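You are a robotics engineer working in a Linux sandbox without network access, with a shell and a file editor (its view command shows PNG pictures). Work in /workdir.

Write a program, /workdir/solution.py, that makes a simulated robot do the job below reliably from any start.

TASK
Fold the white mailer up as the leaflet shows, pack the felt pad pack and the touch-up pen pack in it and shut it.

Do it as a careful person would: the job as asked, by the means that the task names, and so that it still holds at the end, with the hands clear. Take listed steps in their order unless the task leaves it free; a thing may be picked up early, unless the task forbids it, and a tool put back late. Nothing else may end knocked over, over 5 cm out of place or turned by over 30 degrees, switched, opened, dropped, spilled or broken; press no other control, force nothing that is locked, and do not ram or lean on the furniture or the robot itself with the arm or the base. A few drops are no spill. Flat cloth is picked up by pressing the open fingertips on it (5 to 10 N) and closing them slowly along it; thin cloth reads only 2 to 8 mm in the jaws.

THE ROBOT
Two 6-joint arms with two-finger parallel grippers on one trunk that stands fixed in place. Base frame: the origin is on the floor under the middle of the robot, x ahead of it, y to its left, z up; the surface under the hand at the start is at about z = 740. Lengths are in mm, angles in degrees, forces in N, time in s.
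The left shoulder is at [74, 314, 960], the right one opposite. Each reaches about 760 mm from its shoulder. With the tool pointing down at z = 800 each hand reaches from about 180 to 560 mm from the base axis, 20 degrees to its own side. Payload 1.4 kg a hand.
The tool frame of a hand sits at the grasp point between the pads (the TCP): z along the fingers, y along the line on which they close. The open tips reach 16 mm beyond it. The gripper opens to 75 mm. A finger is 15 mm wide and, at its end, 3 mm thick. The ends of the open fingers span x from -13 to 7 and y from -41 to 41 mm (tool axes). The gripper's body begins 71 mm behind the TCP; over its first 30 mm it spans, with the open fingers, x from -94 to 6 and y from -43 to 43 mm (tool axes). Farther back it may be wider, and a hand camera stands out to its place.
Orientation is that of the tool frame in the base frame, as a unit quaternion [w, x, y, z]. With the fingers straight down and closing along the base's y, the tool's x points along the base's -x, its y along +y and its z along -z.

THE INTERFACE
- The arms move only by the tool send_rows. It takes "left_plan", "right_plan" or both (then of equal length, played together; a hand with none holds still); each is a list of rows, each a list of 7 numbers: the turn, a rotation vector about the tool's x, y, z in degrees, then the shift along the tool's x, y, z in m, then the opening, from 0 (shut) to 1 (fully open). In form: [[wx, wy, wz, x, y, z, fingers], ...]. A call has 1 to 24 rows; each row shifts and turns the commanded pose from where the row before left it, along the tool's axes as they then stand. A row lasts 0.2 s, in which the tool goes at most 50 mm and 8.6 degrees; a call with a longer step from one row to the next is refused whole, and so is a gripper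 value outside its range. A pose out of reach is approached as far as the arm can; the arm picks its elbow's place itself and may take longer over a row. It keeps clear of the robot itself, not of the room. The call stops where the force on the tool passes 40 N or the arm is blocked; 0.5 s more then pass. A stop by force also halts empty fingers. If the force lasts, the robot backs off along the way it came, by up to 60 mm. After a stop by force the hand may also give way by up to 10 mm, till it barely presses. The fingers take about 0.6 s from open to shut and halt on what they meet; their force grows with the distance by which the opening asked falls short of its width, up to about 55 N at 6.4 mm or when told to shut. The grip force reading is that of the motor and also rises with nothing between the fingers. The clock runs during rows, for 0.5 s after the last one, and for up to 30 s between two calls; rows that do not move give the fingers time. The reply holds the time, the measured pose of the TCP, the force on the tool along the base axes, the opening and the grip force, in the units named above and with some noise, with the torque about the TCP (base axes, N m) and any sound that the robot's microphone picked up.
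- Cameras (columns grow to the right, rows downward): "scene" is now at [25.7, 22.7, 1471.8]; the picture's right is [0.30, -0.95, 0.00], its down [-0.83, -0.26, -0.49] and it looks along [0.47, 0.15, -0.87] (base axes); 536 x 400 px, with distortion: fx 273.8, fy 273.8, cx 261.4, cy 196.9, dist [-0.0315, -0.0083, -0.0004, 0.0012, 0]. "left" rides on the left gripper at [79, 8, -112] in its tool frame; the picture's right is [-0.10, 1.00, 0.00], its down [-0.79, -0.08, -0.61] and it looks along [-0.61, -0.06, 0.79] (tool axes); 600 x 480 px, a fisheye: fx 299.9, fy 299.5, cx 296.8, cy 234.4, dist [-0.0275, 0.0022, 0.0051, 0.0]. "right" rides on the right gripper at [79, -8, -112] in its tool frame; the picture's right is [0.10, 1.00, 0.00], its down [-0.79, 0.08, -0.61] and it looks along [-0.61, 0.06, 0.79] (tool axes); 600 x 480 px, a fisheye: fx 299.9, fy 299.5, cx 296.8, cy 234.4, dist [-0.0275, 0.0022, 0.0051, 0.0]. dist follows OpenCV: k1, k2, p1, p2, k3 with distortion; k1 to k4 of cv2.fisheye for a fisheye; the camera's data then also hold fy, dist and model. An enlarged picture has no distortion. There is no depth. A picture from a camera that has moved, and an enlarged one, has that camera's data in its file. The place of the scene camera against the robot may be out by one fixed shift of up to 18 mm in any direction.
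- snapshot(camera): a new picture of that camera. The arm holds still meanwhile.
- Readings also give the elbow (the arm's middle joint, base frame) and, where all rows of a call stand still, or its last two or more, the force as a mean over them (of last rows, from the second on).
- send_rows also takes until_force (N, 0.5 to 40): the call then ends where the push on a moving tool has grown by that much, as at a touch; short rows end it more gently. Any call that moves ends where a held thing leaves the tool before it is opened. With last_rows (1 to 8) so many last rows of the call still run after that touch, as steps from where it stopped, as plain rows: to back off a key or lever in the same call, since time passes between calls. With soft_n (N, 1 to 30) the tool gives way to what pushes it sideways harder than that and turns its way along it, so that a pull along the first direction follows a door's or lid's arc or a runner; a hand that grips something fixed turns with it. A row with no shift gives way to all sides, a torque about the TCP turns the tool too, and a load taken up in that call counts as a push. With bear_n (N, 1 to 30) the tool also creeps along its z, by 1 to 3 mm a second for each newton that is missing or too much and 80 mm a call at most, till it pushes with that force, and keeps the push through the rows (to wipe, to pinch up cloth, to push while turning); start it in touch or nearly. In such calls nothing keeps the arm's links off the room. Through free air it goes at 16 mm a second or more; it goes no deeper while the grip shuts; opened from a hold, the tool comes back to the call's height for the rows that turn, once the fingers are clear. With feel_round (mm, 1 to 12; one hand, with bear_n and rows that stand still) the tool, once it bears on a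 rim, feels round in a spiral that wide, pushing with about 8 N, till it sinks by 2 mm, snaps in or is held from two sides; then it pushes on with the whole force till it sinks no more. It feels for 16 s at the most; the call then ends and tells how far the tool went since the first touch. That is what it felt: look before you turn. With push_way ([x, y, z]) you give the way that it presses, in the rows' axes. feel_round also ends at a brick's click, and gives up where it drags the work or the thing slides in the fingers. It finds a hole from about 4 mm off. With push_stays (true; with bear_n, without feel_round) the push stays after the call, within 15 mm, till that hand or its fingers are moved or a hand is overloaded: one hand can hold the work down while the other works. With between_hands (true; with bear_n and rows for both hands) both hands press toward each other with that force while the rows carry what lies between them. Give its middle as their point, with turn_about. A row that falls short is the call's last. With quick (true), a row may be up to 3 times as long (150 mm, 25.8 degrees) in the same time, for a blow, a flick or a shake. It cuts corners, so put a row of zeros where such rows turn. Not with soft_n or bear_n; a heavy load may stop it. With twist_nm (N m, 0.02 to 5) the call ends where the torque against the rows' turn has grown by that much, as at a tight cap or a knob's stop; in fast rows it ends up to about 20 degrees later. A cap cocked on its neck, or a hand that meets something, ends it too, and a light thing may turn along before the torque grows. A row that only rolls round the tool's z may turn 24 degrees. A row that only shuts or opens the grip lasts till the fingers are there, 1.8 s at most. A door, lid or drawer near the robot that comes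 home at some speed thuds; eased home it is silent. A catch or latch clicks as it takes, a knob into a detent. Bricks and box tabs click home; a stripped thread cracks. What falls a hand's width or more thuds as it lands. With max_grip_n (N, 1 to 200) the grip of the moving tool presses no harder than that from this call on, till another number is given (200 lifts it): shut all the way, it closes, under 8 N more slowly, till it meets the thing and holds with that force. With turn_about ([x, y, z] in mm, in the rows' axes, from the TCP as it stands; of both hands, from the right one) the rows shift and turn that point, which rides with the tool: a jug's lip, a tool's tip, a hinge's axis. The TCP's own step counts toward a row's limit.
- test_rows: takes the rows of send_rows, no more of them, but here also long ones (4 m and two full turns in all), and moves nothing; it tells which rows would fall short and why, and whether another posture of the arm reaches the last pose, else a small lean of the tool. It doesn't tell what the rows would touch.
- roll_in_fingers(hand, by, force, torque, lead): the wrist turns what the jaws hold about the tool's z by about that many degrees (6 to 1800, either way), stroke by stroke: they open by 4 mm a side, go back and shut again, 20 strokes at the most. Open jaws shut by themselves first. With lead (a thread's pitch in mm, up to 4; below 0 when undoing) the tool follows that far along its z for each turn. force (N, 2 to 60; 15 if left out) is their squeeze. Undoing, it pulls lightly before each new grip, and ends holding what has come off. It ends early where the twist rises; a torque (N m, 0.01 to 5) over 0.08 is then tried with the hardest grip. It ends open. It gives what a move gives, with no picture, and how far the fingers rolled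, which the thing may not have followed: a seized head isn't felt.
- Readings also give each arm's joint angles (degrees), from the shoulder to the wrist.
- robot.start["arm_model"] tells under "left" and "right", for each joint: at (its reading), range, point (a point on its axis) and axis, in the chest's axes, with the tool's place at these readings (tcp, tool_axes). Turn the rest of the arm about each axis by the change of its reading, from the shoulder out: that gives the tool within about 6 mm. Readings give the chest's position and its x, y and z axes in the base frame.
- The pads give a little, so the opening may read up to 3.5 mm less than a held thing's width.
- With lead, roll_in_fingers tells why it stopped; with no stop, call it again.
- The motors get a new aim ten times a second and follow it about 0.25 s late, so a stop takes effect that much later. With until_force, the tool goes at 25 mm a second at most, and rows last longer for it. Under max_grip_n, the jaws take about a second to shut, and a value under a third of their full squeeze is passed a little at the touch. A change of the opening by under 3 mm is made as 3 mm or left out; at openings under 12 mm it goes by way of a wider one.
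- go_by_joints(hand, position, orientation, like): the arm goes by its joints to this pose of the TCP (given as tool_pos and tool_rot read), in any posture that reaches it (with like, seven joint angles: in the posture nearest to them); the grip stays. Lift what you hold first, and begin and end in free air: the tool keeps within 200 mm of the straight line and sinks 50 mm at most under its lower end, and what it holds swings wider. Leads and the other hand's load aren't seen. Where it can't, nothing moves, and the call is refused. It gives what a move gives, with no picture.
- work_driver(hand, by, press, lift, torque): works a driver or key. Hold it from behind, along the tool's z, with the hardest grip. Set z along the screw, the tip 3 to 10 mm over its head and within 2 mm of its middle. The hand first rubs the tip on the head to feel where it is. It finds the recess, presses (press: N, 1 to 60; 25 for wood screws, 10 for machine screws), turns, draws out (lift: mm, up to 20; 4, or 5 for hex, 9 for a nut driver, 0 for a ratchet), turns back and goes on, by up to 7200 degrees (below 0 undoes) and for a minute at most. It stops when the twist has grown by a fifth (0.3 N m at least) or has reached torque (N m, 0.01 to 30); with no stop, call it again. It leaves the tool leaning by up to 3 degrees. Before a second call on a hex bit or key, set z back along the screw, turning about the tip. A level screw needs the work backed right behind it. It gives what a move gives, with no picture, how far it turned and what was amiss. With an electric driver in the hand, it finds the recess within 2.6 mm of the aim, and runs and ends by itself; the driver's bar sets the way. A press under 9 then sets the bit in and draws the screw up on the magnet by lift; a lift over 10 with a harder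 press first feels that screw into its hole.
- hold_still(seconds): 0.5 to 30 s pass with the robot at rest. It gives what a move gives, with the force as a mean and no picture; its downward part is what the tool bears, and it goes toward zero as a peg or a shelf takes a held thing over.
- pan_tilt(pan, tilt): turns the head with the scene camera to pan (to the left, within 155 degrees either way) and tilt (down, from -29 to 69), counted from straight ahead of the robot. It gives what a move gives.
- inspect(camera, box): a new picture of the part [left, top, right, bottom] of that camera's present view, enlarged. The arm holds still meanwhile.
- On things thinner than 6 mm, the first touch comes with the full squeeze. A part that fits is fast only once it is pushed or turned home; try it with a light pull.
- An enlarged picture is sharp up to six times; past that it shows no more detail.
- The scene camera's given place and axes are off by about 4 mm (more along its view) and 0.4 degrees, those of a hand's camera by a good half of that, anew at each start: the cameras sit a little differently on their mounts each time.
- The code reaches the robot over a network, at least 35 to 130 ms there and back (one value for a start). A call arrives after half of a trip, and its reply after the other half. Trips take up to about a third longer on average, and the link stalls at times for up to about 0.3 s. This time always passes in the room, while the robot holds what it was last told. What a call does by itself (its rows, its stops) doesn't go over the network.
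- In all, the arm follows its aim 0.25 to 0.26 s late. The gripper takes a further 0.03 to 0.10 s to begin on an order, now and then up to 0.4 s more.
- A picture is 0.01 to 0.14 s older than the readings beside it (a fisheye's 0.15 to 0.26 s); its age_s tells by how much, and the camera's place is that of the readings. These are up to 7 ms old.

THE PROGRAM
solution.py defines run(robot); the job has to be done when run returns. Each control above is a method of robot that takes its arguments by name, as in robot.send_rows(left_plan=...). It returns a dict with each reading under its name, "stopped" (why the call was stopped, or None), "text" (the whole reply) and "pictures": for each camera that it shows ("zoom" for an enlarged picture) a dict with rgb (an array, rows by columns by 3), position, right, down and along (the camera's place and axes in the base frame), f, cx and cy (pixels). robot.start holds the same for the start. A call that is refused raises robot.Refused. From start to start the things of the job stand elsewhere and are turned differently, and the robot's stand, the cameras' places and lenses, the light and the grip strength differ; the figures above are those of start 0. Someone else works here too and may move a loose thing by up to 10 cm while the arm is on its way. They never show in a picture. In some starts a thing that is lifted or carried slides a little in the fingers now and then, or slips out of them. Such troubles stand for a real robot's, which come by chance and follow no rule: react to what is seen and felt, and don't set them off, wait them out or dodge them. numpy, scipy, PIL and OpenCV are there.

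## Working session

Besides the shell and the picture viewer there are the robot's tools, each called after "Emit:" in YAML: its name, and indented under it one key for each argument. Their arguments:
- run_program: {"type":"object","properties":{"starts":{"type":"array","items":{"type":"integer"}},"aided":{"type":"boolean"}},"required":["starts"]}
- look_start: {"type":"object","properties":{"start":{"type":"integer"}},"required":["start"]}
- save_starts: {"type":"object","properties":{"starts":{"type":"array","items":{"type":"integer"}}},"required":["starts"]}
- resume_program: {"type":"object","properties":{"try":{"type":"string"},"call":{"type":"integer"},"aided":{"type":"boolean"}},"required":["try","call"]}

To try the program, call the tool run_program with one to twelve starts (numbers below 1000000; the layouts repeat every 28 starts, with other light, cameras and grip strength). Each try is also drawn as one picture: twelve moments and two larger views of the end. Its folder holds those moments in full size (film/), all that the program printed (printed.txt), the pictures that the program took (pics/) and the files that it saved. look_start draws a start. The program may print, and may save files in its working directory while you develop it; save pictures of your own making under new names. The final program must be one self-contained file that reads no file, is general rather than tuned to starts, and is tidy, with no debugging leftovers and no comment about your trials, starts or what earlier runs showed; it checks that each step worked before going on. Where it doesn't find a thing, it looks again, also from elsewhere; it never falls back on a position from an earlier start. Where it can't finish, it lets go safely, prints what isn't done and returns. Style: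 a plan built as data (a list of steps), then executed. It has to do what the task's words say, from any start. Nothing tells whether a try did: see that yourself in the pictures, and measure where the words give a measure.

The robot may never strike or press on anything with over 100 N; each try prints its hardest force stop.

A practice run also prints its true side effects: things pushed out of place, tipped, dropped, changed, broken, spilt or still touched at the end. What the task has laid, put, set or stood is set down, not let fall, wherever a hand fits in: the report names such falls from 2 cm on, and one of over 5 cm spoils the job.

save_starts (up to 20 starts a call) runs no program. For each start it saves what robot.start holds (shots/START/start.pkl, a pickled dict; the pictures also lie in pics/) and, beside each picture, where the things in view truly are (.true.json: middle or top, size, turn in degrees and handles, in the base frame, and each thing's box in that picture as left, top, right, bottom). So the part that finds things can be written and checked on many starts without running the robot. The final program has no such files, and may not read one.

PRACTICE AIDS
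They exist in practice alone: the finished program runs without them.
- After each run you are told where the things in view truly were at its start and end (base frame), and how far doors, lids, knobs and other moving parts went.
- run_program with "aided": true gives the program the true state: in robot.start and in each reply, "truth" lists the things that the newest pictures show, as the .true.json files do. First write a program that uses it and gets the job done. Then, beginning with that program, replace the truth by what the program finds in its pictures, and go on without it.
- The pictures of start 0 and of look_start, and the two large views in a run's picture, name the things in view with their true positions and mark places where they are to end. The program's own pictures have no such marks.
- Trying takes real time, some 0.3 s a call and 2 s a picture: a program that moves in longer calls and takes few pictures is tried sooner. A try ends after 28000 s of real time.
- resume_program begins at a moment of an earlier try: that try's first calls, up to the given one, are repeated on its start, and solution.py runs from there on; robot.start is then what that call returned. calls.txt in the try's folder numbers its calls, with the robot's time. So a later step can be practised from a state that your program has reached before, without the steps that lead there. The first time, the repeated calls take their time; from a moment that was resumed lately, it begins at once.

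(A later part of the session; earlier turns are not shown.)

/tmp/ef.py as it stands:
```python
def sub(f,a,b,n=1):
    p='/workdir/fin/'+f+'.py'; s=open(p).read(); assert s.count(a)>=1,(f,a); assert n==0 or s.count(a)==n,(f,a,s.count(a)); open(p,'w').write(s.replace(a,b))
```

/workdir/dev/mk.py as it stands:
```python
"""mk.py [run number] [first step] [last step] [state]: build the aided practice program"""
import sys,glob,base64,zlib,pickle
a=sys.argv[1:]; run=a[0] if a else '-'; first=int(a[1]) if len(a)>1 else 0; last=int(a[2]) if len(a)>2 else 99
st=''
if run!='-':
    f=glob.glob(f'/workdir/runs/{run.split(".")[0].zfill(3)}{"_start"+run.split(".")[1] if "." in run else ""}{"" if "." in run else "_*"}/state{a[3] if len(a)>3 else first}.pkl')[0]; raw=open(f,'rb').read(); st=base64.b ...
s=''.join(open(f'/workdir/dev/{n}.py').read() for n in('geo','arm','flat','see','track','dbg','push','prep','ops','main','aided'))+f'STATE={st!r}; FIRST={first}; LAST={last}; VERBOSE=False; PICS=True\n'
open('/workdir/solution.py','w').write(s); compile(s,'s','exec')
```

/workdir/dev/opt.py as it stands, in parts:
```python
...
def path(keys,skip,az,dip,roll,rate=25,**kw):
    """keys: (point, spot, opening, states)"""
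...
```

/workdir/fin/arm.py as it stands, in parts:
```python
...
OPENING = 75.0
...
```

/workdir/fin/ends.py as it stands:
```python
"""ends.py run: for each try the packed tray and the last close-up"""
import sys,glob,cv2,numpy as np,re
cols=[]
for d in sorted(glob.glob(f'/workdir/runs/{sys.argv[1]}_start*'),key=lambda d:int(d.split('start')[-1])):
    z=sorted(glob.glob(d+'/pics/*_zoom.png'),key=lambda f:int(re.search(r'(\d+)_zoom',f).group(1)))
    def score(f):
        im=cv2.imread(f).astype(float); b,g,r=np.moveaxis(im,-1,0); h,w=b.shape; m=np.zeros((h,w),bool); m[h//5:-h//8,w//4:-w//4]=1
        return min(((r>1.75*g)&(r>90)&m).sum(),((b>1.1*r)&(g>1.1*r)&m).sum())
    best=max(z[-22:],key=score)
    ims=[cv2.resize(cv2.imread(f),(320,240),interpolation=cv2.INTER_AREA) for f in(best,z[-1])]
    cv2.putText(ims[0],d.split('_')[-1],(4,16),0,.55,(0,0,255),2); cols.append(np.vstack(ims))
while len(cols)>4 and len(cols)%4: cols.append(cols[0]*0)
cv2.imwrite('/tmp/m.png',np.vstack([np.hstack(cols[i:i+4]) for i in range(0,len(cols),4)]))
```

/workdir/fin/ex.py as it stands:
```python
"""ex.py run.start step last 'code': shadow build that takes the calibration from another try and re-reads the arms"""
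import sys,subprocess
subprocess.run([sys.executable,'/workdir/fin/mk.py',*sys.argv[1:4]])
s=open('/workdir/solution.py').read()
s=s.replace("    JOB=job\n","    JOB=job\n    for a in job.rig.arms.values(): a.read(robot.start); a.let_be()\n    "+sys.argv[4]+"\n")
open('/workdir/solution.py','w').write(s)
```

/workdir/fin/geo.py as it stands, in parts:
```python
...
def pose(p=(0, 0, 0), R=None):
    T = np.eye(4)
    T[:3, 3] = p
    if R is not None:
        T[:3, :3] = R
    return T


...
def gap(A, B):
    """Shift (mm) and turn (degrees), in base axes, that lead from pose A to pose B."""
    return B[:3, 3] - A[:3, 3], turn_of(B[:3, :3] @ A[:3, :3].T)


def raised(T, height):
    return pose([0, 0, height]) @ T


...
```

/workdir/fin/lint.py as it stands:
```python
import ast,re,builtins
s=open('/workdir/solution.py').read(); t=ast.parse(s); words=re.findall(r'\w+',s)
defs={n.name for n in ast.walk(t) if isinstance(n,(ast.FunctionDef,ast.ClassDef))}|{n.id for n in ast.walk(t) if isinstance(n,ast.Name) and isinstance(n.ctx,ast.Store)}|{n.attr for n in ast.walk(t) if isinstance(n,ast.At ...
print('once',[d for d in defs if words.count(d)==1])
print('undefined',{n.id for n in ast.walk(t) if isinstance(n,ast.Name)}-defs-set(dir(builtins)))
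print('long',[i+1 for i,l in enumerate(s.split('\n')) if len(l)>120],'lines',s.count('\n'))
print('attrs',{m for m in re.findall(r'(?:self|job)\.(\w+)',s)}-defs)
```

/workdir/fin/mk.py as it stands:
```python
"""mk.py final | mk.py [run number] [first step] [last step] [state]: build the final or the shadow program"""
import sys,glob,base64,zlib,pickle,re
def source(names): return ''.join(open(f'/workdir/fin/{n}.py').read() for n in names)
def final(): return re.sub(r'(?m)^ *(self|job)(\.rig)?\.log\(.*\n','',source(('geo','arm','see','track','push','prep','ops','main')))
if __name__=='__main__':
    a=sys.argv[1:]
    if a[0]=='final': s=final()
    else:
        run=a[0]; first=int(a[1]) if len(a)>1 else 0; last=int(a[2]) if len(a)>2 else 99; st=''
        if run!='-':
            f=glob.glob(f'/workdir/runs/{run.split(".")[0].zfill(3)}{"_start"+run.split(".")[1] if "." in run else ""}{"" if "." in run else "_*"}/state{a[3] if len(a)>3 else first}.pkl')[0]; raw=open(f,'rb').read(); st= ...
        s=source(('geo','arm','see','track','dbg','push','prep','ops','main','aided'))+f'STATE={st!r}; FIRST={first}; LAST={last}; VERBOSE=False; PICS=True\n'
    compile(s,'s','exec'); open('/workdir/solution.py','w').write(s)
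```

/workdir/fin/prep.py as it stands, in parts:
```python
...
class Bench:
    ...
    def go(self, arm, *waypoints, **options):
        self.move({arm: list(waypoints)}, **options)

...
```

```bash
cd /workdir; cat runs/119_start24/log.txt | cut -c1-170 | tail -40
```

```text
  577 still [ -2.3 -16.5]:  | l[ -7 198  34]w75
  577 gripped:  | l[ -7 198  34]w75
  580 trouble the fingers missed the pen pack:  | l[ -6 197 101]w75
  584 look [448.7  60.7] 0.4 q0.87 lw=-2
== pack the pen pack try 2 (25) call 584
  586 {'felt pad pack'}:  | 
  pen pack [439.3 231.4] 88
  pen pack [439.3 231.4] 92
  595 seen [0. 0. 0.]:  | l[ -8 197  76]w75
  597 still [ -2.3 -17.2]:  | l[ -8 197  33]w75
  597 gripped:  | l[ -8 197  33]w75
  600 trouble the fingers missed the pen pack:  | l[ -8 198 100]w75
  604 look [448.8  60.5] 0.4 q0.87 lw=-2
== pack the pen pack try 3 (25) call 604
  606 {'felt pad pack'}:  | 
  pen pack [439.3 231.4] 92
  pen pack [438.6 231.4] 92
  615 seen [0. 0. 0.]:  | l[ -8 200  75]w75
  617 still [ -1.6 -18.6]:  | l[ -8 199  32]w75
  617 gripped:  | l[ -8 199  32]w75
  620 trouble the fingers missed the pen pack:  | l[ -9 199 100]w75
  624 look [448.5  60.6] 0.4 q0.87 lw=-2
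== pack the pen pack try 4 (25) call 624
  626 {'felt pad pack'}:  | 
  pen pack [439.3 231.4] 92
  pen pack [439.3 231.4] 88
  635 seen [0. 0. 0.]:  | l[ -6 198  75]w75
  637 still [ -2.3 -17.2]:  | l[ -6 199  31]w75
  637 gripped:  | l[ -6 199  31]w75
  640 trouble the fingers missed the pen pack:  | l[ -5 198  99]w75
  644 look [448.7  60.6] 0.4 q0.87 lw=-2
== pack the pen pack try 5 (25) call 644
  646 {'felt pad pack'}:  | 
  pen pack [439.3 230.7] 92
  pen pack [439.3 231.4] 92
  655 seen [0. 0. 0.]:  | l[ -8 198  74]w75
  657 still [ -2.1 -16.5]:  | l[ -7 199  31]w75
  657 gripped:  | l[ -7 199  31]w75
  660 trouble the fingers missed the pen pack:  | l[ -8 199  99]w75
  664 look [448.8  60.6] 0.4 q0.87 lw=-2
```

```bash
cd /workdir; python - <<'E'
import sys; sys.path.insert(0,'/tmp')
from ef import sub
sub('prep',"""        if still is None or np.linalg.norm(gap(seen, still)[0]) < 12:
            self.go(arm, min(OPENING, width + 26), grasp, speed=8, rest=1)
""","""        shift = gap(seen, seen if still is None else still)[0]
        if 8 < np.linalg.norm(shift) < 35:
            grasp = pose(shift) @ grasp
            self.go(arm, raised(grasp, 26), speed=8, rest=1)
        if np.linalg.norm(shift) < 35:
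            self.go(arm, min(OPENING, width + 26), grasp, speed=8, rest=1)
""")
E
grep -h " still \[" runs/1[01]*/log.txt | grep -v "^$" | sed 's/.*still \[//; s/\].*//' | awk '{n++; d=sqrt($1*$1+$2*$2); if(d>6) print} END{print n}'; grep -h " still False" runs/1[01]*/log.txt | wc -l
python fin/ex.py 118.24 25 26 "job.step=25; job.box=on_table(447,62); job.loose={}; job.look()"
```

```text
48.  39.2
-9.7 66.7
 -2.3 -17.2
 -2.3 -16.5
 -2.3 -17.2
 -1.6 -18.6
 -2.3 -17.2
 -2.1 -16.5
46
0
118_start24 call 544
```

Emit:
resume_program:
  try: "117_start24"
  call: 606
  aided: true

```text
start 24: the program ran to its end; ended at 1228 s after 27 calls; force stops 0; side effects: none; picture: runs/120_start24/film.png
truly, at the start (base frame, mm): white mailer middle [487.0, 108.0, 741.0], turned -111.0 degrees; felt pad pack middle [411.0, -199.0, 748.0], turned 58.0 degrees; white mailer inside top [490.0, 107.0, 743.0], turned -111.0 degrees; touch-up pen pack middle [675.0, 315.0, 748.0], turned 159.0 degrees; white mailer right front ear middle [373.0, 31.0, 741.0], turned to -0.0 degrees (shut 90.0, open 0.0); white mailer right inner wall middle [421.0, -66.0, 741.0], turned to -0.0 degrees (shut 90.0, open 0.0); white mailer right wall top middle [432.0, -37.0, 741.0], turned to -0.0 degrees (shut 90.0, open 0.0); white mailer right outer wall middle [444.0, -6.0, 741.0], turned to -0.0 degrees (shut 90.0, open 0.0); white mailer front wall middle [412.0, 137.0, 741.0], turned to 0.0 degrees (shut 90.0, open 0.0); white mailer right back ear middle [521.0, -25.0, 741.0], turned to 0.0 degrees (shut 90.0, open 0.0); white mailer back wall middle [562.0, 80.0, 741.0], turned to -0.0 degrees (shut 90.0, open 0.0); white mailer left front ear middle [452.0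, 241.0, 741.0], turned to -0.0 degrees (shut 90.0, open 0.0); white mailer right lid wing middle [600.0, -44.0, 741.0], turned to 0.0 degrees (shut 90.0, open 0.0); white mailer left outer wall middle [530.0, 223.0, 741.0], turned to -0.0 degrees (shut 90.0, open 0.0); white mailer lid middle [636.0, 52.0, 741.0], turned to -0.0 degrees (shut 90.0, open 0.0); white mailer left wall top middle [541.0, 253.0, 741.0], turned to -0.0 degrees (shut 90.0, open 0.0)
truly, at the end (base frame, mm): white mailer middle [438.0, 60.0, 741.0], turned -89.0 degrees; felt pad pack middle [465.0, 43.0, 751.0], turned 93.0 degrees; white mailer inside top [442.0, 60.0, 743.0], turned -89.0 degrees; touch-up pen pack middle [426.0, 57.0, 751.0], turned 89.0 degrees; white mailer left lid wing middle [489.0, 164.0, 850.0], turned to -1.0 degrees (shut 90.0, open 0.0); white mailer left wall top middle [436.0, 150.0, 800.0], turned to 81.2 degrees (shut 90.0, open 0.0); white mailer left outer wall middle [436.0, 153.0, 771.0], turned to 89.6 degrees (shut 90.0, open 0.0); white mailer left front ear middle [407.0, 149.0, 769.0], turned to 89.4 degrees (shut 90.0, open 0.0); white mailer left inner wall middle [436.0, 146.0, 772.0], turned to 98.0 degrees (shut 90.0, open 0.0); white mailer lid middle [491.0, 61.0, 849.0], turned to -0.2 degrees (shut 90.0, open 0.0); white mailer tuck flap middle [492.0, 61.0, 925.0], turned to -0.0 degrees (shut 90.0, open 0.0); white mailer front wall middle [386.0, 59.0, 770.0], turned to 89.2 degrees (shut 90.0, open 0.0); white mailer back wall middle [490.0, 61.0, 771.0], turned to 89.5 degrees (shut 90.0, open 0.0); white mailer right wall top middle [440.0, -30.0, 800.0], turned to 84.5 degrees (shut 90.0, open 0.0); white mailer right inner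 wall middle [440.0, -27.0, 772.0], turned to 94.7 degrees (shut 90.0, open 0.0); white mailer right front ear middle [411.0, -31.0, 769.0], turned to 89.4 degrees (shut 90.0, open 0.0)
truly, parts that move: white mailer right front ear turns from 90 (shut) to 0 (open) degrees: -0 at the start, -0 to 89.5 on the way, 89.4 at the end; white mailer right inner wall turns from 90 (shut) to 0 (open) degrees: -0 at the start, -0 to 94.7 on the way, 94.7 at the end; white mailer right wall top turns from 90 (shut) to 0 (open) degrees: -0 at the start, -0 to 84.5 on the way, 84.5 at the end; white mailer right outer wall turns from 90 (shut) to 0 (open) degrees: -0 at the start, -0 to 89.5 on the way, 89.5 at the end; white mailer front wall turns from 90 (shut) to 0 (open) degrees: 0 at the start, 0 to 89.2 on the way, 89.2 at the end; white mailer right back ear turns from 90 (shut) to 0 (open) degrees: 0 at the start, 0 to 0 on the way, 0 at the end; white mailer back wall turns from 90 (shut) to 0 (open) degrees: -0 at the start, -0 to 89.5 on the way, 89.5 at the end; white mailer left front ear turns from 90 (shut) to 0 (open) degrees: -0 at the start, -0 to 89.4 on the way, 89.4 at the end
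end call 571 looks off: 0 back=90 front=89 rfe=89 rbe=89 lbe=89 ro=90 rt=84 lo=90 ri=95 li=98 lfe=89 lt=81
```

```bash
cd /workdir; cat runs/120_start24/log.txt | cut -c1-170 | tail -20
```

```text
  545 look [448.5  60.6] 0.4 q0.88 lw=-2
== pack the pen pack try 0 (25) call 545
  pen pack [439.3 230.7] 92
  pen pack [439.3 231.4] 92
  555 seen [0. 0. 0.]: back=89 front=89 lfe=89 li=98 lo=90 lt=81 rfe=90 ri=95 rt=84 @441,59,741 y0 t0 | l[ -7 197  79]w75
  557 still [ -2.3 -15.8]:  | l[ -8 199  33]w75
  560 gripped: @442,58,741 | l[-10 182   7]w27
  563 in: ro=90 | l[-18  23  38]w27
  565 set: @442,59,741 | l[-14  23  22]w27
  570 look [445.8  61.7] 1.3 q0.85 
  571 {'pen pack', 'felt pad pack'}: back=90 rfe=89 @438,60,741 y1 | l[-23 217 121]w35
```

```bash
cd /workdir
python fin/mk.py final; python fin/lint.py; cp solution.py old/final_c.py
```

```text
once []
undefined set()
long [] lines 2007
attrs set()
```

Emit:
run_program:
  starts: [56,57,58,59,60,61]

```text
start 56: the program ran to its end; ended at 1135 s after 479 calls; force stops 0; side effects: none; picture: runs/121_start56/film.png
truly, at the start (base frame, mm): white mailer middle [427.0, 117.0, 741.0], turned -70.0 degrees; felt pad pack middle [539.0, -166.0, 748.0], turned 150.0 degrees; white mailer inside top [431.0, 118.0, 743.0], turned -70.0 degrees; touch-up pen pack middle [549.0, 361.0, 748.0], turned 42.0 degrees; white mailer left inner wall middle [364.0, 292.0, 741.0], turned to -0.0 degrees (shut 90.0, open 0.0); white mailer left wall top middle [375.0, 263.0, 741.0], turned to -0.0 degrees (shut 90.0, open 0.0); white mailer left outer wall middle [386.0, 232.0, 741.0], turned to -0.0 degrees (shut 90.0, open 0.0); white mailer left back ear middle [464.0, 249.0, 741.0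], turned to 0.0 degrees (shut 90.0, open 0.0); white mailer left front ear middle [315.0, 196.0, 741.0], turned to -0.0 degrees (shut 90.0, open 0.0)
truly, at the end (base frame, mm): white mailer middle [438.0, 23.0, 741.0], turned -90.0 degrees; touch-up pen pack middle [424.0, 27.0, 751.0], turned -91.0 degrees; white mailer left front ear middle [409.0, 114.0, 769.0], turned to 89.5 degrees (shut 90.0, open 0.0); white mailer left wall top middle [438.0, 113.0, 800.0], turned to 80.0 degrees (shut 90.0, open 0.0); white mailer left outer wall middle [438.0, 117.0, 771.0], turned to 89.6 degrees (shut 90.0, open 0.0); white mailer left inner wall middle [438.0, 110.0, 773.0], turned to 99.2 degrees (shut 90.0, open 0.0); white mailer left lid wing middle [439.0, 106.0, 776.0], turned to 89.0 degrees (shut 90.0, open 0.0); white mailer right front ear middle [408.0, -67.0, 769.0], turned to 89.5 degrees (shut 90.0, open 0.0); white mailer right wall top middle [437.0, -67.0, 800.0], turned to 83.1 degrees (shut 90.0, open 0.0); white mailer right outer wall middle [437.0, -70.0, 771.0], turned to 89.6 degrees (shut 90.0, open 0.0); white mailer right inner wall middle [437.0, -63.0, 772.0], turned to 96.1 degrees (shut 90.0, open 0.0)
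truly, parts that move: white mailer left inner wall turns from 90 (shut) to 0 (open) degrees: -0 at the start, -0 to 110.2 on the way, 99.2 at the end; white mailer left wall top turns from 90 (shut) to 0 (open) degrees: -0 at the start, -0 to 98.2 on the way, 80 at the end; white mailer left outer wall turns from 90 (shut) to 0 (open) degrees: -0 at the start, -0 to 90.4 on the way, 89.6 at the end; white mailer left back ear turns from 90 (shut) to 0 (open) degrees: 0 at the start, -26.1 to 170.3 on the way, 89.5 at the end; white mailer left front ear turns from 90 (shut) to 0 (open) degrees: -0 at the start, -22.5 to 171.1 on the way, 89.5 at the end; white mailer left lid wing turns from 90 (shut) to 0 (open) degrees: 0 at the start, -15.6 to 144.4 on the way, 89 at the end; white mailer front wall turns from 90 (shut) to 0 (open) degrees: 0 at the start, 0 to 144.4 on the way, 89.3 at the end; white mailer back wall turns from 90 (shut) to 0 (open) degrees: -0 at the start, -0 to 147.1 on the way, 91.2 at the end
The mailer is folded, packed and shut.

start 57: the program ran to its end; ended at 1282 s after 581 calls; force stops 0; side effects: none; picture: runs/121_start57/film.png
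truly, at the start (base frame, mm): white mailer middle [542.0, 70.0, 741.0], turned 142.0 degrees; felt pad pack middle [510.0, -299.0, 748.0], turned 133.0 degrees; white mailer inside top [540.0, 67.0, 743.0], turned 142.0 degrees; touch-up pen pack middle [498.0, 348.0, 748.0], turned 124.0 degrees; white mailer tuck flap middle [396.0, -113.0, 741.0], turned to -0.0 degrees (shut 90.0, open 0.0); white mailer right lid wing middle [362.0, 9.0, 741.0], turned to 0.0 degrees (shut 90.0, open 0.0); white mailer lid middle [443.0, -54.0, 741.0], turned to -0.0 degrees (shut 90.0, open 0.0); white mailer right inner wall middle [396.0, 186.0, 741.0], turned to -0.0 degrees (shut 90.0, open 0.0); white mailer right back ear middle [405.0, 78.0, 741.0], turned to 0.0 degrees (shut 90.0, open 0.0); white mailer right wall top middle [421.0, 167.0, 741.0], turned to -0.0 degrees (shut 90.0, open 0.0); white mailer right outer wall middle [446.0, 147.0, 741.0], turned to -0.0 degrees (shut 90.0, open 0.0); white mailer left lid wing middle [523.0, -119.0, 741.0], turned to 0.0 degrees (shut 90.0, open 0.0); white mailer back wall middle [492.0, 7.0, 741.0], turned to -0.0 degrees (shut 90.0, open 0.0); white mailer right front ear middle [503.0, 202.0, 741.0], turned to -0.0 degrees (shut 90.0, open 0.0); white mailer left back ear middle [581.0, -62.0, 741.0], turned to 0.0 degrees (shut 90.0, open 0.0); white mailer front wall middle [592.0, 133.0, 741.0], turned to 0.0 degrees (shut 90.0, open 0.0)
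truly, at the end (base frame, mm): white mailer middle [449.0, 30.0, 741.0], turned -92.0 degrees; touch-up pen pack middle [436.0, 30.0, 751.0], turned 85.0 degrees; white mailer left front ear middle [423.0, 121.0, 769.0], turned to 89.4 degrees (shut 90.0, open 0.0); white mailer left wall top middle [452.0, 120.0, 800.0], turned to 81.0 degrees (shut 90.0, open 0.0); white mailer left outer wall middle [452.0, 123.0, 771.0], turned to 89.6 degrees (shut 90.0, open 0.0); white mailer left inner wall middle [452.0, 116.0, 772.0], turned to 98.2 degrees (shut 90.0, open 0.0); white mailer left lid wing middle [453.0, 108.0, 776.0], turned to 100.5 degrees (shut 90.0, open 0.0); white mailer right wall top middle [446.0, -60.0, 800.0], turned to 80.3 degrees (shut 90.0, open 0.0); white mailer right front ear middle [417.0, -59.0, 769.0], turned to 89.4 degrees (shut 90.0, open 0.0); white mailer right outer wall middle [446.0, -64.0, 771.0], turned to 89.6 degrees (shut 90.0, open 0.0); white mailer right inner wall middle [446.0, -57.0, 772.0], turned to 98.9 degrees (shut 90.0, open 0.0); white mailer right lid wing middle [447.0, -51.0, 776.0], turned to 93.2 degrees (shut 90.0, open 0.0)
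truly, parts that move: white mailer tuck flap turns from 90 (shut) to 0 (open) degrees: -0 at the start, -0 to 145.4 on the way, 88.1 at the end; white mailer right lid wing turns from 90 (shut) to 0 (open) degrees: 0 at the start, 0 to 159 on the way, 93.2 at the end; white mailer lid turns from 90 (shut) to 0 (open) degrees: -0 at the start, -3.5 to 91.5 on the way, 91.4 at the end; white mailer right inner wall turns from 90 (shut) to 0 (open) degrees: -0 at the start, -0.6 to 110.6 on the way, 98.9 at the end; white mailer right back ear turns from 90 (shut) to 0 (open) degrees: 0 at the start, -27.7 to 172 on the way, 89.4 at the end; white mailer right wall top turns from 90 (shut) to 0 (open) degrees: -0 at the start, -0.7 to 97.8 on the way, 80.3 at the end; white mailer right outer wall turns from 90 (shut) to 0 (open) degrees: -0 at the start, -0.5 to 90.6 on the way, 89.6 at the end; white mailer left lid wing turns from 90 (shut) to 0 (open) degrees: 0 at the start, -13.7 to 171.2 on the way, 100.5 at the end
pack the pen pack: the fingers missed the pen pack
The mailer is folded, packed and shut.

start 58: the program ran to its end; ended at 1256 s after 574 calls; force stops 0; side effects: none; picture: runs/121_start58/film.png
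truly, at the start (base frame, mm): white mailer middle [473.0, 109.0, 741.0], turned 153.0 degrees; felt pad pack middle [327.0, -202.0, 748.0], turned 114.0 degrees; white mailer inside top [471.0, 105.0, 743.0], turned 153.0 degrees; touch-up pen pack middle [601.0, 351.0, 748.0], turned -141.0 degrees; white mailer right lid wing middle [307.0, 14.0, 741.0], turned to 0.0 degrees (shut 90.0, open 0.0); white mailer tuck flap middle [364.0, -100.0, 741.0], turned to -0.0 degrees (shut 90.0, open 0.0); white mailer lid middle [399.0, -33.0, 741.0], turned to -0.0 degrees (shut 90.0, open 0.0); white mailer right back ear middle [336.0, 90.0, 741.0], turned to 0.0 degrees (shut 90.0, open 0.0); white mailer back wall middle [435.0, 37.0, 741.0], turned to -0.0 degrees (shut 90.0, open 0.0); white mailer left lid wing middle [490.0, -81.0, 741.0], turned to 0.0 degrees (shut 90.0, open 0.0); white mailer right outer wall middle [364.0, 165.0, 741.0], turned to -0.0 degrees (shut 90.0, open 0.0); white mailer right wall top middle [335.0, 180.0, 741.0], turned to -0.0 degrees (shut 90.0, open 0.0); white mailer right inner wall middle [307.0, 194.0, 741.0], turned to -0.0 degrees (shut 90.0, open 0.0); white mailer left back ear middle [536.0, -13.0, 741.0], turned to 0.0 degrees (shut 90.0, open 0.0); white mailer right front ear middle [409.0, 231.0, 741.0], turned to -0.0 degrees (shut 90.0, open 0.0); white mailer left outer wall middle [581.0, 52.0, 741.0], turned to -0.0 degrees (shut 90.0, open 0.0)
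truly, at the end (base frame, mm): white mailer middle [451.0, 21.0, 741.0], turned -92.0 degrees; touch-up pen pack middle [436.0, 21.0, 751.0], turned 87.0 degrees; white mailer left front ear middle [426.0, 113.0, 769.0], turned to 89.4 degrees (shut 90.0, open 0.0); white mailer left wall top middle [455.0, 112.0, 800.0], turned to 81.7 degrees (shut 90.0, open 0.0); white mailer left outer wall middle [455.0, 115.0, 771.0], turned to 89.6 degrees (shut 90.0, open 0.0); white mailer left inner wall middle [455.0, 108.0, 772.0], turned to 97.5 degrees (shut 90.0, open 0.0); white mailer left lid wing middle [456.0, 100.0, 776.0], turned to 98.5 degrees (shut 90.0, open 0.0); white mailer right wall top middle [448.0, -69.0, 800.0], turned to 81.9 degrees (shut 90.0, open 0.0); white mailer right front ear middle [419.0, -68.0, 769.0], turned to 89.4 degrees (shut 90.0, open 0.0); white mailer right outer wall middle [448.0, -72.0, 771.0], turned to 89.6 degrees (shut 90.0, open 0.0); white mailer right inner wall middle [448.0, -65.0, 772.0], turned to 97.3 degrees (shut 90.0, open 0.0); white mailer right lid wing middle [450.0, -60.0, 776.0], turned to 92.4 degrees (shut 90.0, open 0.0)
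truly, parts that move: white mailer right lid wing turns from 90 (shut) to 0 (open) degrees: 0 at the start, 0 to 157.6 on the way, 92.4 at the end; white mailer tuck flap turns from 90 (shut) to 0 (open) degrees: -0 at the start, -0 to 139.6 on the way, 88.1 at the end; white mailer lid turns from 90 (shut) to 0 (open) degrees: -0 at the start, -3.4 to 91.5 on the way, 91.5 at the end; white mailer right back ear turns from 90 (shut) to 0 (open) degrees: 0 at the start, -26.3 to 172 on the way, 89.5 at the end; white mailer back wall turns from 90 (shut) to 0 (open) degrees: -0 at the start, -0 to 147.2 on the way, 91.2 at the end; white mailer left lid wing turns from 90 (shut) to 0 (open) degrees: 0 at the start, -16.2 to 168 on the way, 98.5 at the end; white mailer right outer wall turns from 90 (shut) to 0 (open) degrees: -0 at the start, -0.8 to 90.6 on the way, 89.6 at the end; white mailer right wall top turns from 90 (shut) to 0 (open) degrees: -0 at the start, -0.4 to 98.2 on the way, 81.9 at the end
lay the felt pad pack aside: the fingers missed the felt pad pack
The mailer is folded, packed and shut.

start 59: the program ran to its end; ended at 1141 s after 524 calls; force stops 0; side effects: none; picture: runs/121_start59/film.png
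truly, at the start (base frame, mm): white mailer middle [491.0, -15.0, 741.0], turned -90.0 degrees; felt pad pack middle [324.0, -464.0, 748.0], turned 105.0 degrees; white mailer inside top [495.0, -15.0, 743.0], turned -90.0 degrees; touch-up pen pack middle [476.0, 286.0, 748.0], turned -143.0 degrees; mailer leaflet middle [643.0, -448.0, 873.0], turned -85.0 degrees; white mailer left inner wall middle [492.0, 171.0, 741.0], turned to -0.0 degrees (shut 90.0, open 0.0); white mailer right inner wall middle [490.0, -201.0, 741.0], turned to -0.0 degrees (shut 90.0, open 0.0)
truly, at the end (base frame, mm): white mailer middle [428.0, 8.0, 741.0], turned -91.0 degrees; touch-up pen pack middle [416.0, 2.0, 751.0], turned 86.0 degrees; white mailer left front ear middle [401.0, 99.0, 769.0], turned to 89.5 degrees (shut 90.0, open 0.0); white mailer left wall top middle [430.0, 98.0, 800.0], turned to 80.6 degrees (shut 90.0, open 0.0); white mailer left outer wall middle [430.0, 102.0, 771.0], turned to 89.6 degrees (shut 90.0, open 0.0); white mailer left inner wall middle [430.0, 95.0, 772.0], turned to 98.6 degrees (shut 90.0, open 0.0); white mailer left lid wing middle [431.0, 87.0, 776.0], turned to 98.4 degrees (shut 90.0, open 0.0); mailer leaflet middle [643.0, -448.0, 873.0], turned -85.0 degrees; white mailer right wall top middle [425.0, -82.0, 800.0], turned to 82.1 degrees (shut 90.0, open 0.0); white mailer right front ear middle [396.0, -81.0, 769.0], turned to 89.5 degrees (shut 90.0, open 0.0); white mailer right outer wall middle [425.0, -85.0, 771.0], turned to 89.6 degrees (shut 90.0, open 0.0); white mailer right inner wall middle [426.0, -78.0, 772.0], turned to 97.1 degrees (shut 90.0, open 0.0); white mailer right lid wing middle [427.0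, -72.0, 776.0], turned to 93.7 degrees (shut 90.0, open 0.0); white mailer right back ear middle [454.0, -83.0, 769.0], turned to 89.5 degrees (shut 90.0, open 0.0)
truly, parts that move: white mailer left inner wall turns from 90 (shut) to 0 (open) degrees: -0 at the start, -0 to 110.2 on the way, 98.6 at the end; white mailer right inner wall turns from 90 (shut) to 0 (open) degrees: -0 at the start, -0 to 110.5 on the way, 97.1 at the end; white mailer right front ear turns from 90 (shut) to 0 (open) degrees: -0 at the start, -24.6 to 172 on the way, 89.5 at the end; white mailer right wall top turns from 90 (shut) to 0 (open) degrees: -0 at the start, -0.4 to 98.1 on the way, 82.1 at the end; white mailer right outer wall turns from 90 (shut) to 0 (open) degrees: -0 at the start, -0.5 to 90.6 on the way, 89.6 at the end; white mailer left front ear turns from 90 (shut) to 0 (open) degrees: -0 at the start, -24.6 to 172 on the way, 89.5 at the end; white mailer left wall top turns from 90 (shut) to 0 (open) degrees: -0 at the start, -0 to 98.7 on the way, 80.6 at the end; white mailer left outer wall turns from 90 (shut) to 0 (open) degrees: -0 at the start, -0 to 90.5 on the way, 89.6 at the end
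The mailer is folded, packed and shut.

start 60: the program ran to its end; ended at 177 s after 154 calls; force stops 0; side effects: none; picture: runs/121_start60/film.png
truly, at the start (base frame, mm): white mailer middle [335.0, 17.0, 741.0], turned 24.0 degrees; felt pad pack middle [380.0, -392.0, 748.0], turned 9.0 degrees; white mailer inside top [334.0, 21.0, 743.0], turned 24.0 degrees; touch-up pen pack middle [486.0, 346.0, 748.0], turned 169.0 degrees; white mailer back wall middle [303.0, 91.0, 741.0], turned to -0.0 degrees (shut 90.0, open 0.0); white mailer lid middle [271.0, 163.0, 741.0], turned to -0.0 degrees (shut 90.0, open 0.0); white mailer right back ear middle [406.0, 135.0, 741.0], turned to 0.0 degrees (shut 90.0, open 0.0); white mailer right lid wing middle [365.0, 205.0, 741.0], turned to 0.0 degrees (shut 90.0, open 0.0); white mailer tuck flap middle [241.0, 232.0, 741.0], turned to -0.0 degrees (shut 90.0, open 0.0); white mailer left back ear middle [200.0, 44.0, 741.0], turned to 0.0 degrees (shut 90.0, open 0.0); white mailer left lid wing middle [177.0, 122.0, 741.0], turned to 0.0 degrees (shut 90.0, open 0.0); white mailer right outer wall middle [447.0, 66.0, 741.0], turned to -0.0 degrees (shut 90.0, open 0.0); white mailer left front ear middle [264.0, -101.0, 741.0], turned to -0.0 degrees (shut 90.0, open 0.0); white mailer left outer wall middle [223.0, -32.0, 741.0], turned to -0.0 degrees (shut 90.0, open 0.0); white mailer right wall top middle [477.0, 79.0, 741.0], turned to -0.0 degrees (shut 90.0, open 0.0); white mailer front wall middle [367.0, -56.0, 741.0], turned to 0.0 degrees (shut 90.0, open 0.0)
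truly, at the end (base frame, mm): white mailer middle [317.0, 8.0, 742.0], turned -6.0 degrees; felt pad pack middle [380.0, -392.0, 748.0], turned 9.0 degrees; white mailer inside top [317.0, 12.0, 743.0], turned -6.0 degrees; touch-up pen pack middle [414.0, 415.0, 748.0], turned 180.0 degrees; white mailer left back ear middle [214.0, 99.0, 742.0], turned to 0.0 degrees (shut 90.0, open 0.0); white mailer left lid wing middle [232.0, 178.0, 742.0], turned to 0.0 degrees (shut 90.0, open 0.0); white mailer back wall middle [326.0, 88.0, 742.0], turned to -0.0 degrees (shut 90.0, open 0.0); white mailer lid middle [334.0, 167.0, 741.0], turned to 0.0 degrees (shut 90.0, open 0.0); white mailer left outer wall middle [195.0, 21.0, 741.0], turned to -0.0 degrees (shut 90.0, open 0.0); white mailer left wall top middle [163.0, 25.0, 741.0], turned to -0.0 degrees (shut 90.0, open 0.0); white mailer tuck flap middle [342.0, 241.0, 742.0], turned to -0.0 degrees (shut 90.0, open 0.0); white mailer left inner wall middle [132.0, 28.0, 741.0], turned to -0.0 degrees (shut 90.0, open 0.0); white mailer right lid wing middle [437.0, 156.0, 742.0], turned to 0.0 degrees (shut 90.0, open 0.0); white mailer right back ear middle [437.0, 74.0, 742.0], turned to 0.0 degrees (shut 90.0, open 0.0); white mailer left front ear middle [196.0, -58.0, 742.0], turned to 0.0 degrees (shut 90.0, open 0.0); white mailer front wall middle [308.0, -72.0, 742.0], turned to -0.0 degrees (shut 90.0, open 0.0)
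truly, parts that move: white mailer back wall turns from 90 (shut) to 0 (open) degrees: -0 at the start, -0 to -0 on the way, -0 at the end; white mailer lid turns from 90 (shut) to 0 (open) degrees: -0 at the start, -0 to -0 on the way, 0 at the end; white mailer right back ear turns from 90 (shut) to 0 (open) degrees: 0 at the start, 0 to 0 on the way, 0 at the end; white mailer right lid wing turns from 90 (shut) to 0 (open) degrees: 0 at the start, 0 to 0 on the way, 0 at the end; white mailer tuck flap turns from 90 (shut) to 0 (open) degrees: -0 at the start, -0 to -0 on the way, -0 at the end; white mailer left back ear turns from 90 (shut) to 0 (open) degrees: 0 at the start, 0 to 0 on the way, 0 at the end; white mailer left lid wing turns from 90 (shut) to 0 (open) degrees: 0 at the start, 0 to 0 on the way, 0 at the end; white mailer right outer wall turns from 90 (shut) to 0 (open) degrees: -0 at the start, -0 to -0 on the way, -0 at the end
slide the mailer between the hands: the left arm finds no free way
slide the mailer between the hands: row 2 (row 2: the arm would meet the robot's body; short by 15.0 mm and 4.0 degrees)
slide the mailer between the hands: row 2 (row 2: the arm would meet the robot's body; short by 16.0 mm and 4.0 degrees)
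slide the mailer between the hands: row 2 (row 2: the arm would meet the robot's body; short by 15.0 mm and 3.0 degrees)
slide the mailer between the hands: row 2 (row 2: the arm would meet the robot's body; short by 14.0 mm and 3.0 degrees)
slide the mailer between the hands: row 2 (row 2: the arm would meet the robot's body; short by 13.0 mm and 3.0 degrees)
Not done: slide the mailer between the hands; calibrate the arms there; lay the felt pad pack aside; lay the pen pack aside; raise the front wall; fold the front wall up; raise the back wall; fold the back wall up; bend the left wing back; bend the right wing back; fold the left front ear in; fold the left back ear in; fold the right front ear in; fold the right back ear in; square the front wall; square the back wall; lift the right flap; roll the right flap over; lift the left flap; roll the left flap over; pack the felt pad pack; pack the pen pack; fold the tuck in; fold the right wing in; fold the left wing in; shut the lid

start 61: the program ran to its end; ended at 1169 s after 506 calls; force stops 0; side effects: none; picture: runs/121_start61/film.png
truly, at the start (base frame, mm): white mailer middle [447.0, 50.0, 741.0], turned 22.0 degrees; felt pad pack middle [486.0, -395.0, 748.0], turned 175.0 degrees; white mailer inside top [445.0, 53.0, 743.0], turned 22.0 degrees; touch-up pen pack middle [675.0, 275.0, 748.0], turned 46.0 degrees; white mailer left front ear middle [372.0, -66.0, 741.0], turned to -0.0 degrees (shut 90.0, open 0.0); white mailer left inner wall middle [274.0, -20.0, 741.0], turned to -0.0 degrees (shut 90.0, open 0.0); white mailer left wall top middle [303.0, -8.0, 741.0], turned to -0.0 degrees (shut 90.0, open 0.0); white mailer left outer wall middle [333.0, 4.0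, 741.0], turned to -0.0 degrees (shut 90.0, open 0.0); white mailer front wall middle [477.0, -25.0, 741.0], turned to 0.0 degrees (shut 90.0, open 0.0); white mailer left back ear middle [313.0, 81.0, 741.0], turned to 0.0 degrees (shut 90.0, open 0.0); white mailer tuck flap middle [359.0, 267.0, 741.0], turned to -0.0 degrees (shut 90.0, open 0.0); white mailer back wall middle [417.0, 124.0, 741.0], turned to -0.0 degrees (shut 90.0, open 0.0); white mailer left lid wing middle [292.0, 159.0, 741.0], turned to 0.0 degrees (shut 90.0, open 0.0); white mailer right front ear middle [581.0, 18.0, 741.0], turned to -0.0 degrees (shut 90.0, open 0.0); white mailer lid middle [387.0, 198.0, 741.0], turned to -0.0 degrees (shut 90.0, open 0.0); white mailer right outer wall middle [561.0, 95.0, 741.0], turned to -0.0 degrees (shut 90.0, open 0.0)
truly, at the end (base frame, mm): white mailer middle [440.0, 19.0, 741.0], turned -88.0 degrees; touch-up pen pack middle [428.0, 18.0, 751.0], turned -89.0 degrees; white mailer left wall top middle [436.0, 109.0, 800.0], turned to 81.0 degrees (shut 90.0, open 0.0); white mailer left front ear middle [407.0, 108.0, 769.0], turned to 89.4 degrees (shut 90.0, open 0.0); white mailer left outer wall middle [436.0, 112.0, 771.0], turned to 89.6 degrees (shut 90.0, open 0.0); white mailer left inner wall middle [436.0, 105.0, 772.0], turned to 98.2 degrees (shut 90.0, open 0.0); white mailer left lid wing middle [438.0, 99.0, 776.0], turned to 96.2 degrees (shut 90.0, open 0.0); white mailer right front ear middle [414.0, -72.0, 769.0], turned to 89.5 degrees (shut 90.0, open 0.0); white mailer right wall top middle [443.0, -71.0, 800.0], turned to 81.8 degrees (shut 90.0, open 0.0); white mailer right outer wall middle [443.0, -75.0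, 771.0], turned to 89.6 degrees (shut 90.0, open 0.0); mailer leaflet middle [674.0, -412.0, 873.0], turned -91.0 degrees; white mailer right inner wall middle [443.0, -67.0, 772.0], turned to 97.5 degrees (shut 90.0, open 0.0); white mailer right lid wing middle [444.0, -60.0, 776.0], turned to 96.9 degrees (shut 90.0, open 0.0)
truly, parts that move: white mailer left front ear turns from 90 (shut) to 0 (open) degrees: -0 at the start, -25.3 to 171.2 on the way, 89.4 at the end; white mailer left inner wall turns from 90 (shut) to 0 (open) degrees: -0 at the start, -0 to 110 on the way, 98.2 at the end; white mailer left wall top turns from 90 (shut) to 0 (open) degrees: -0 at the start, -0.1 to 98.3 on the way, 81 at the end; white mailer left outer wall turns from 90 (shut) to 0 (open) degrees: -0 at the start, -0.1 to 90.4 on the way, 89.6 at the end; white mailer front wall turns from 90 (shut) to 0 (open) degrees: 0 at the start, 0 to 145.4 on the way, 89.3 at the end; white mailer left back ear turns from 90 (shut) to 0 (open) degrees: 0 at the start, -24.7 to 172 on the way, 89.5 at the end; white mailer tuck flap turns from 90 (shut) to 0 (open) degrees: -0 at the start, -0 to 147.8 on the way, 88.2 at the end; white mailer back wall turns from 90 (shut) to 0 (open) degrees: -0 at the start, -0 to 146.6 on the way, 91.2 at the end
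The mailer is folded, packed and shut.
```

```bash
cd /workdir; python fin/ends.py 121
```

```text
(no output)
```

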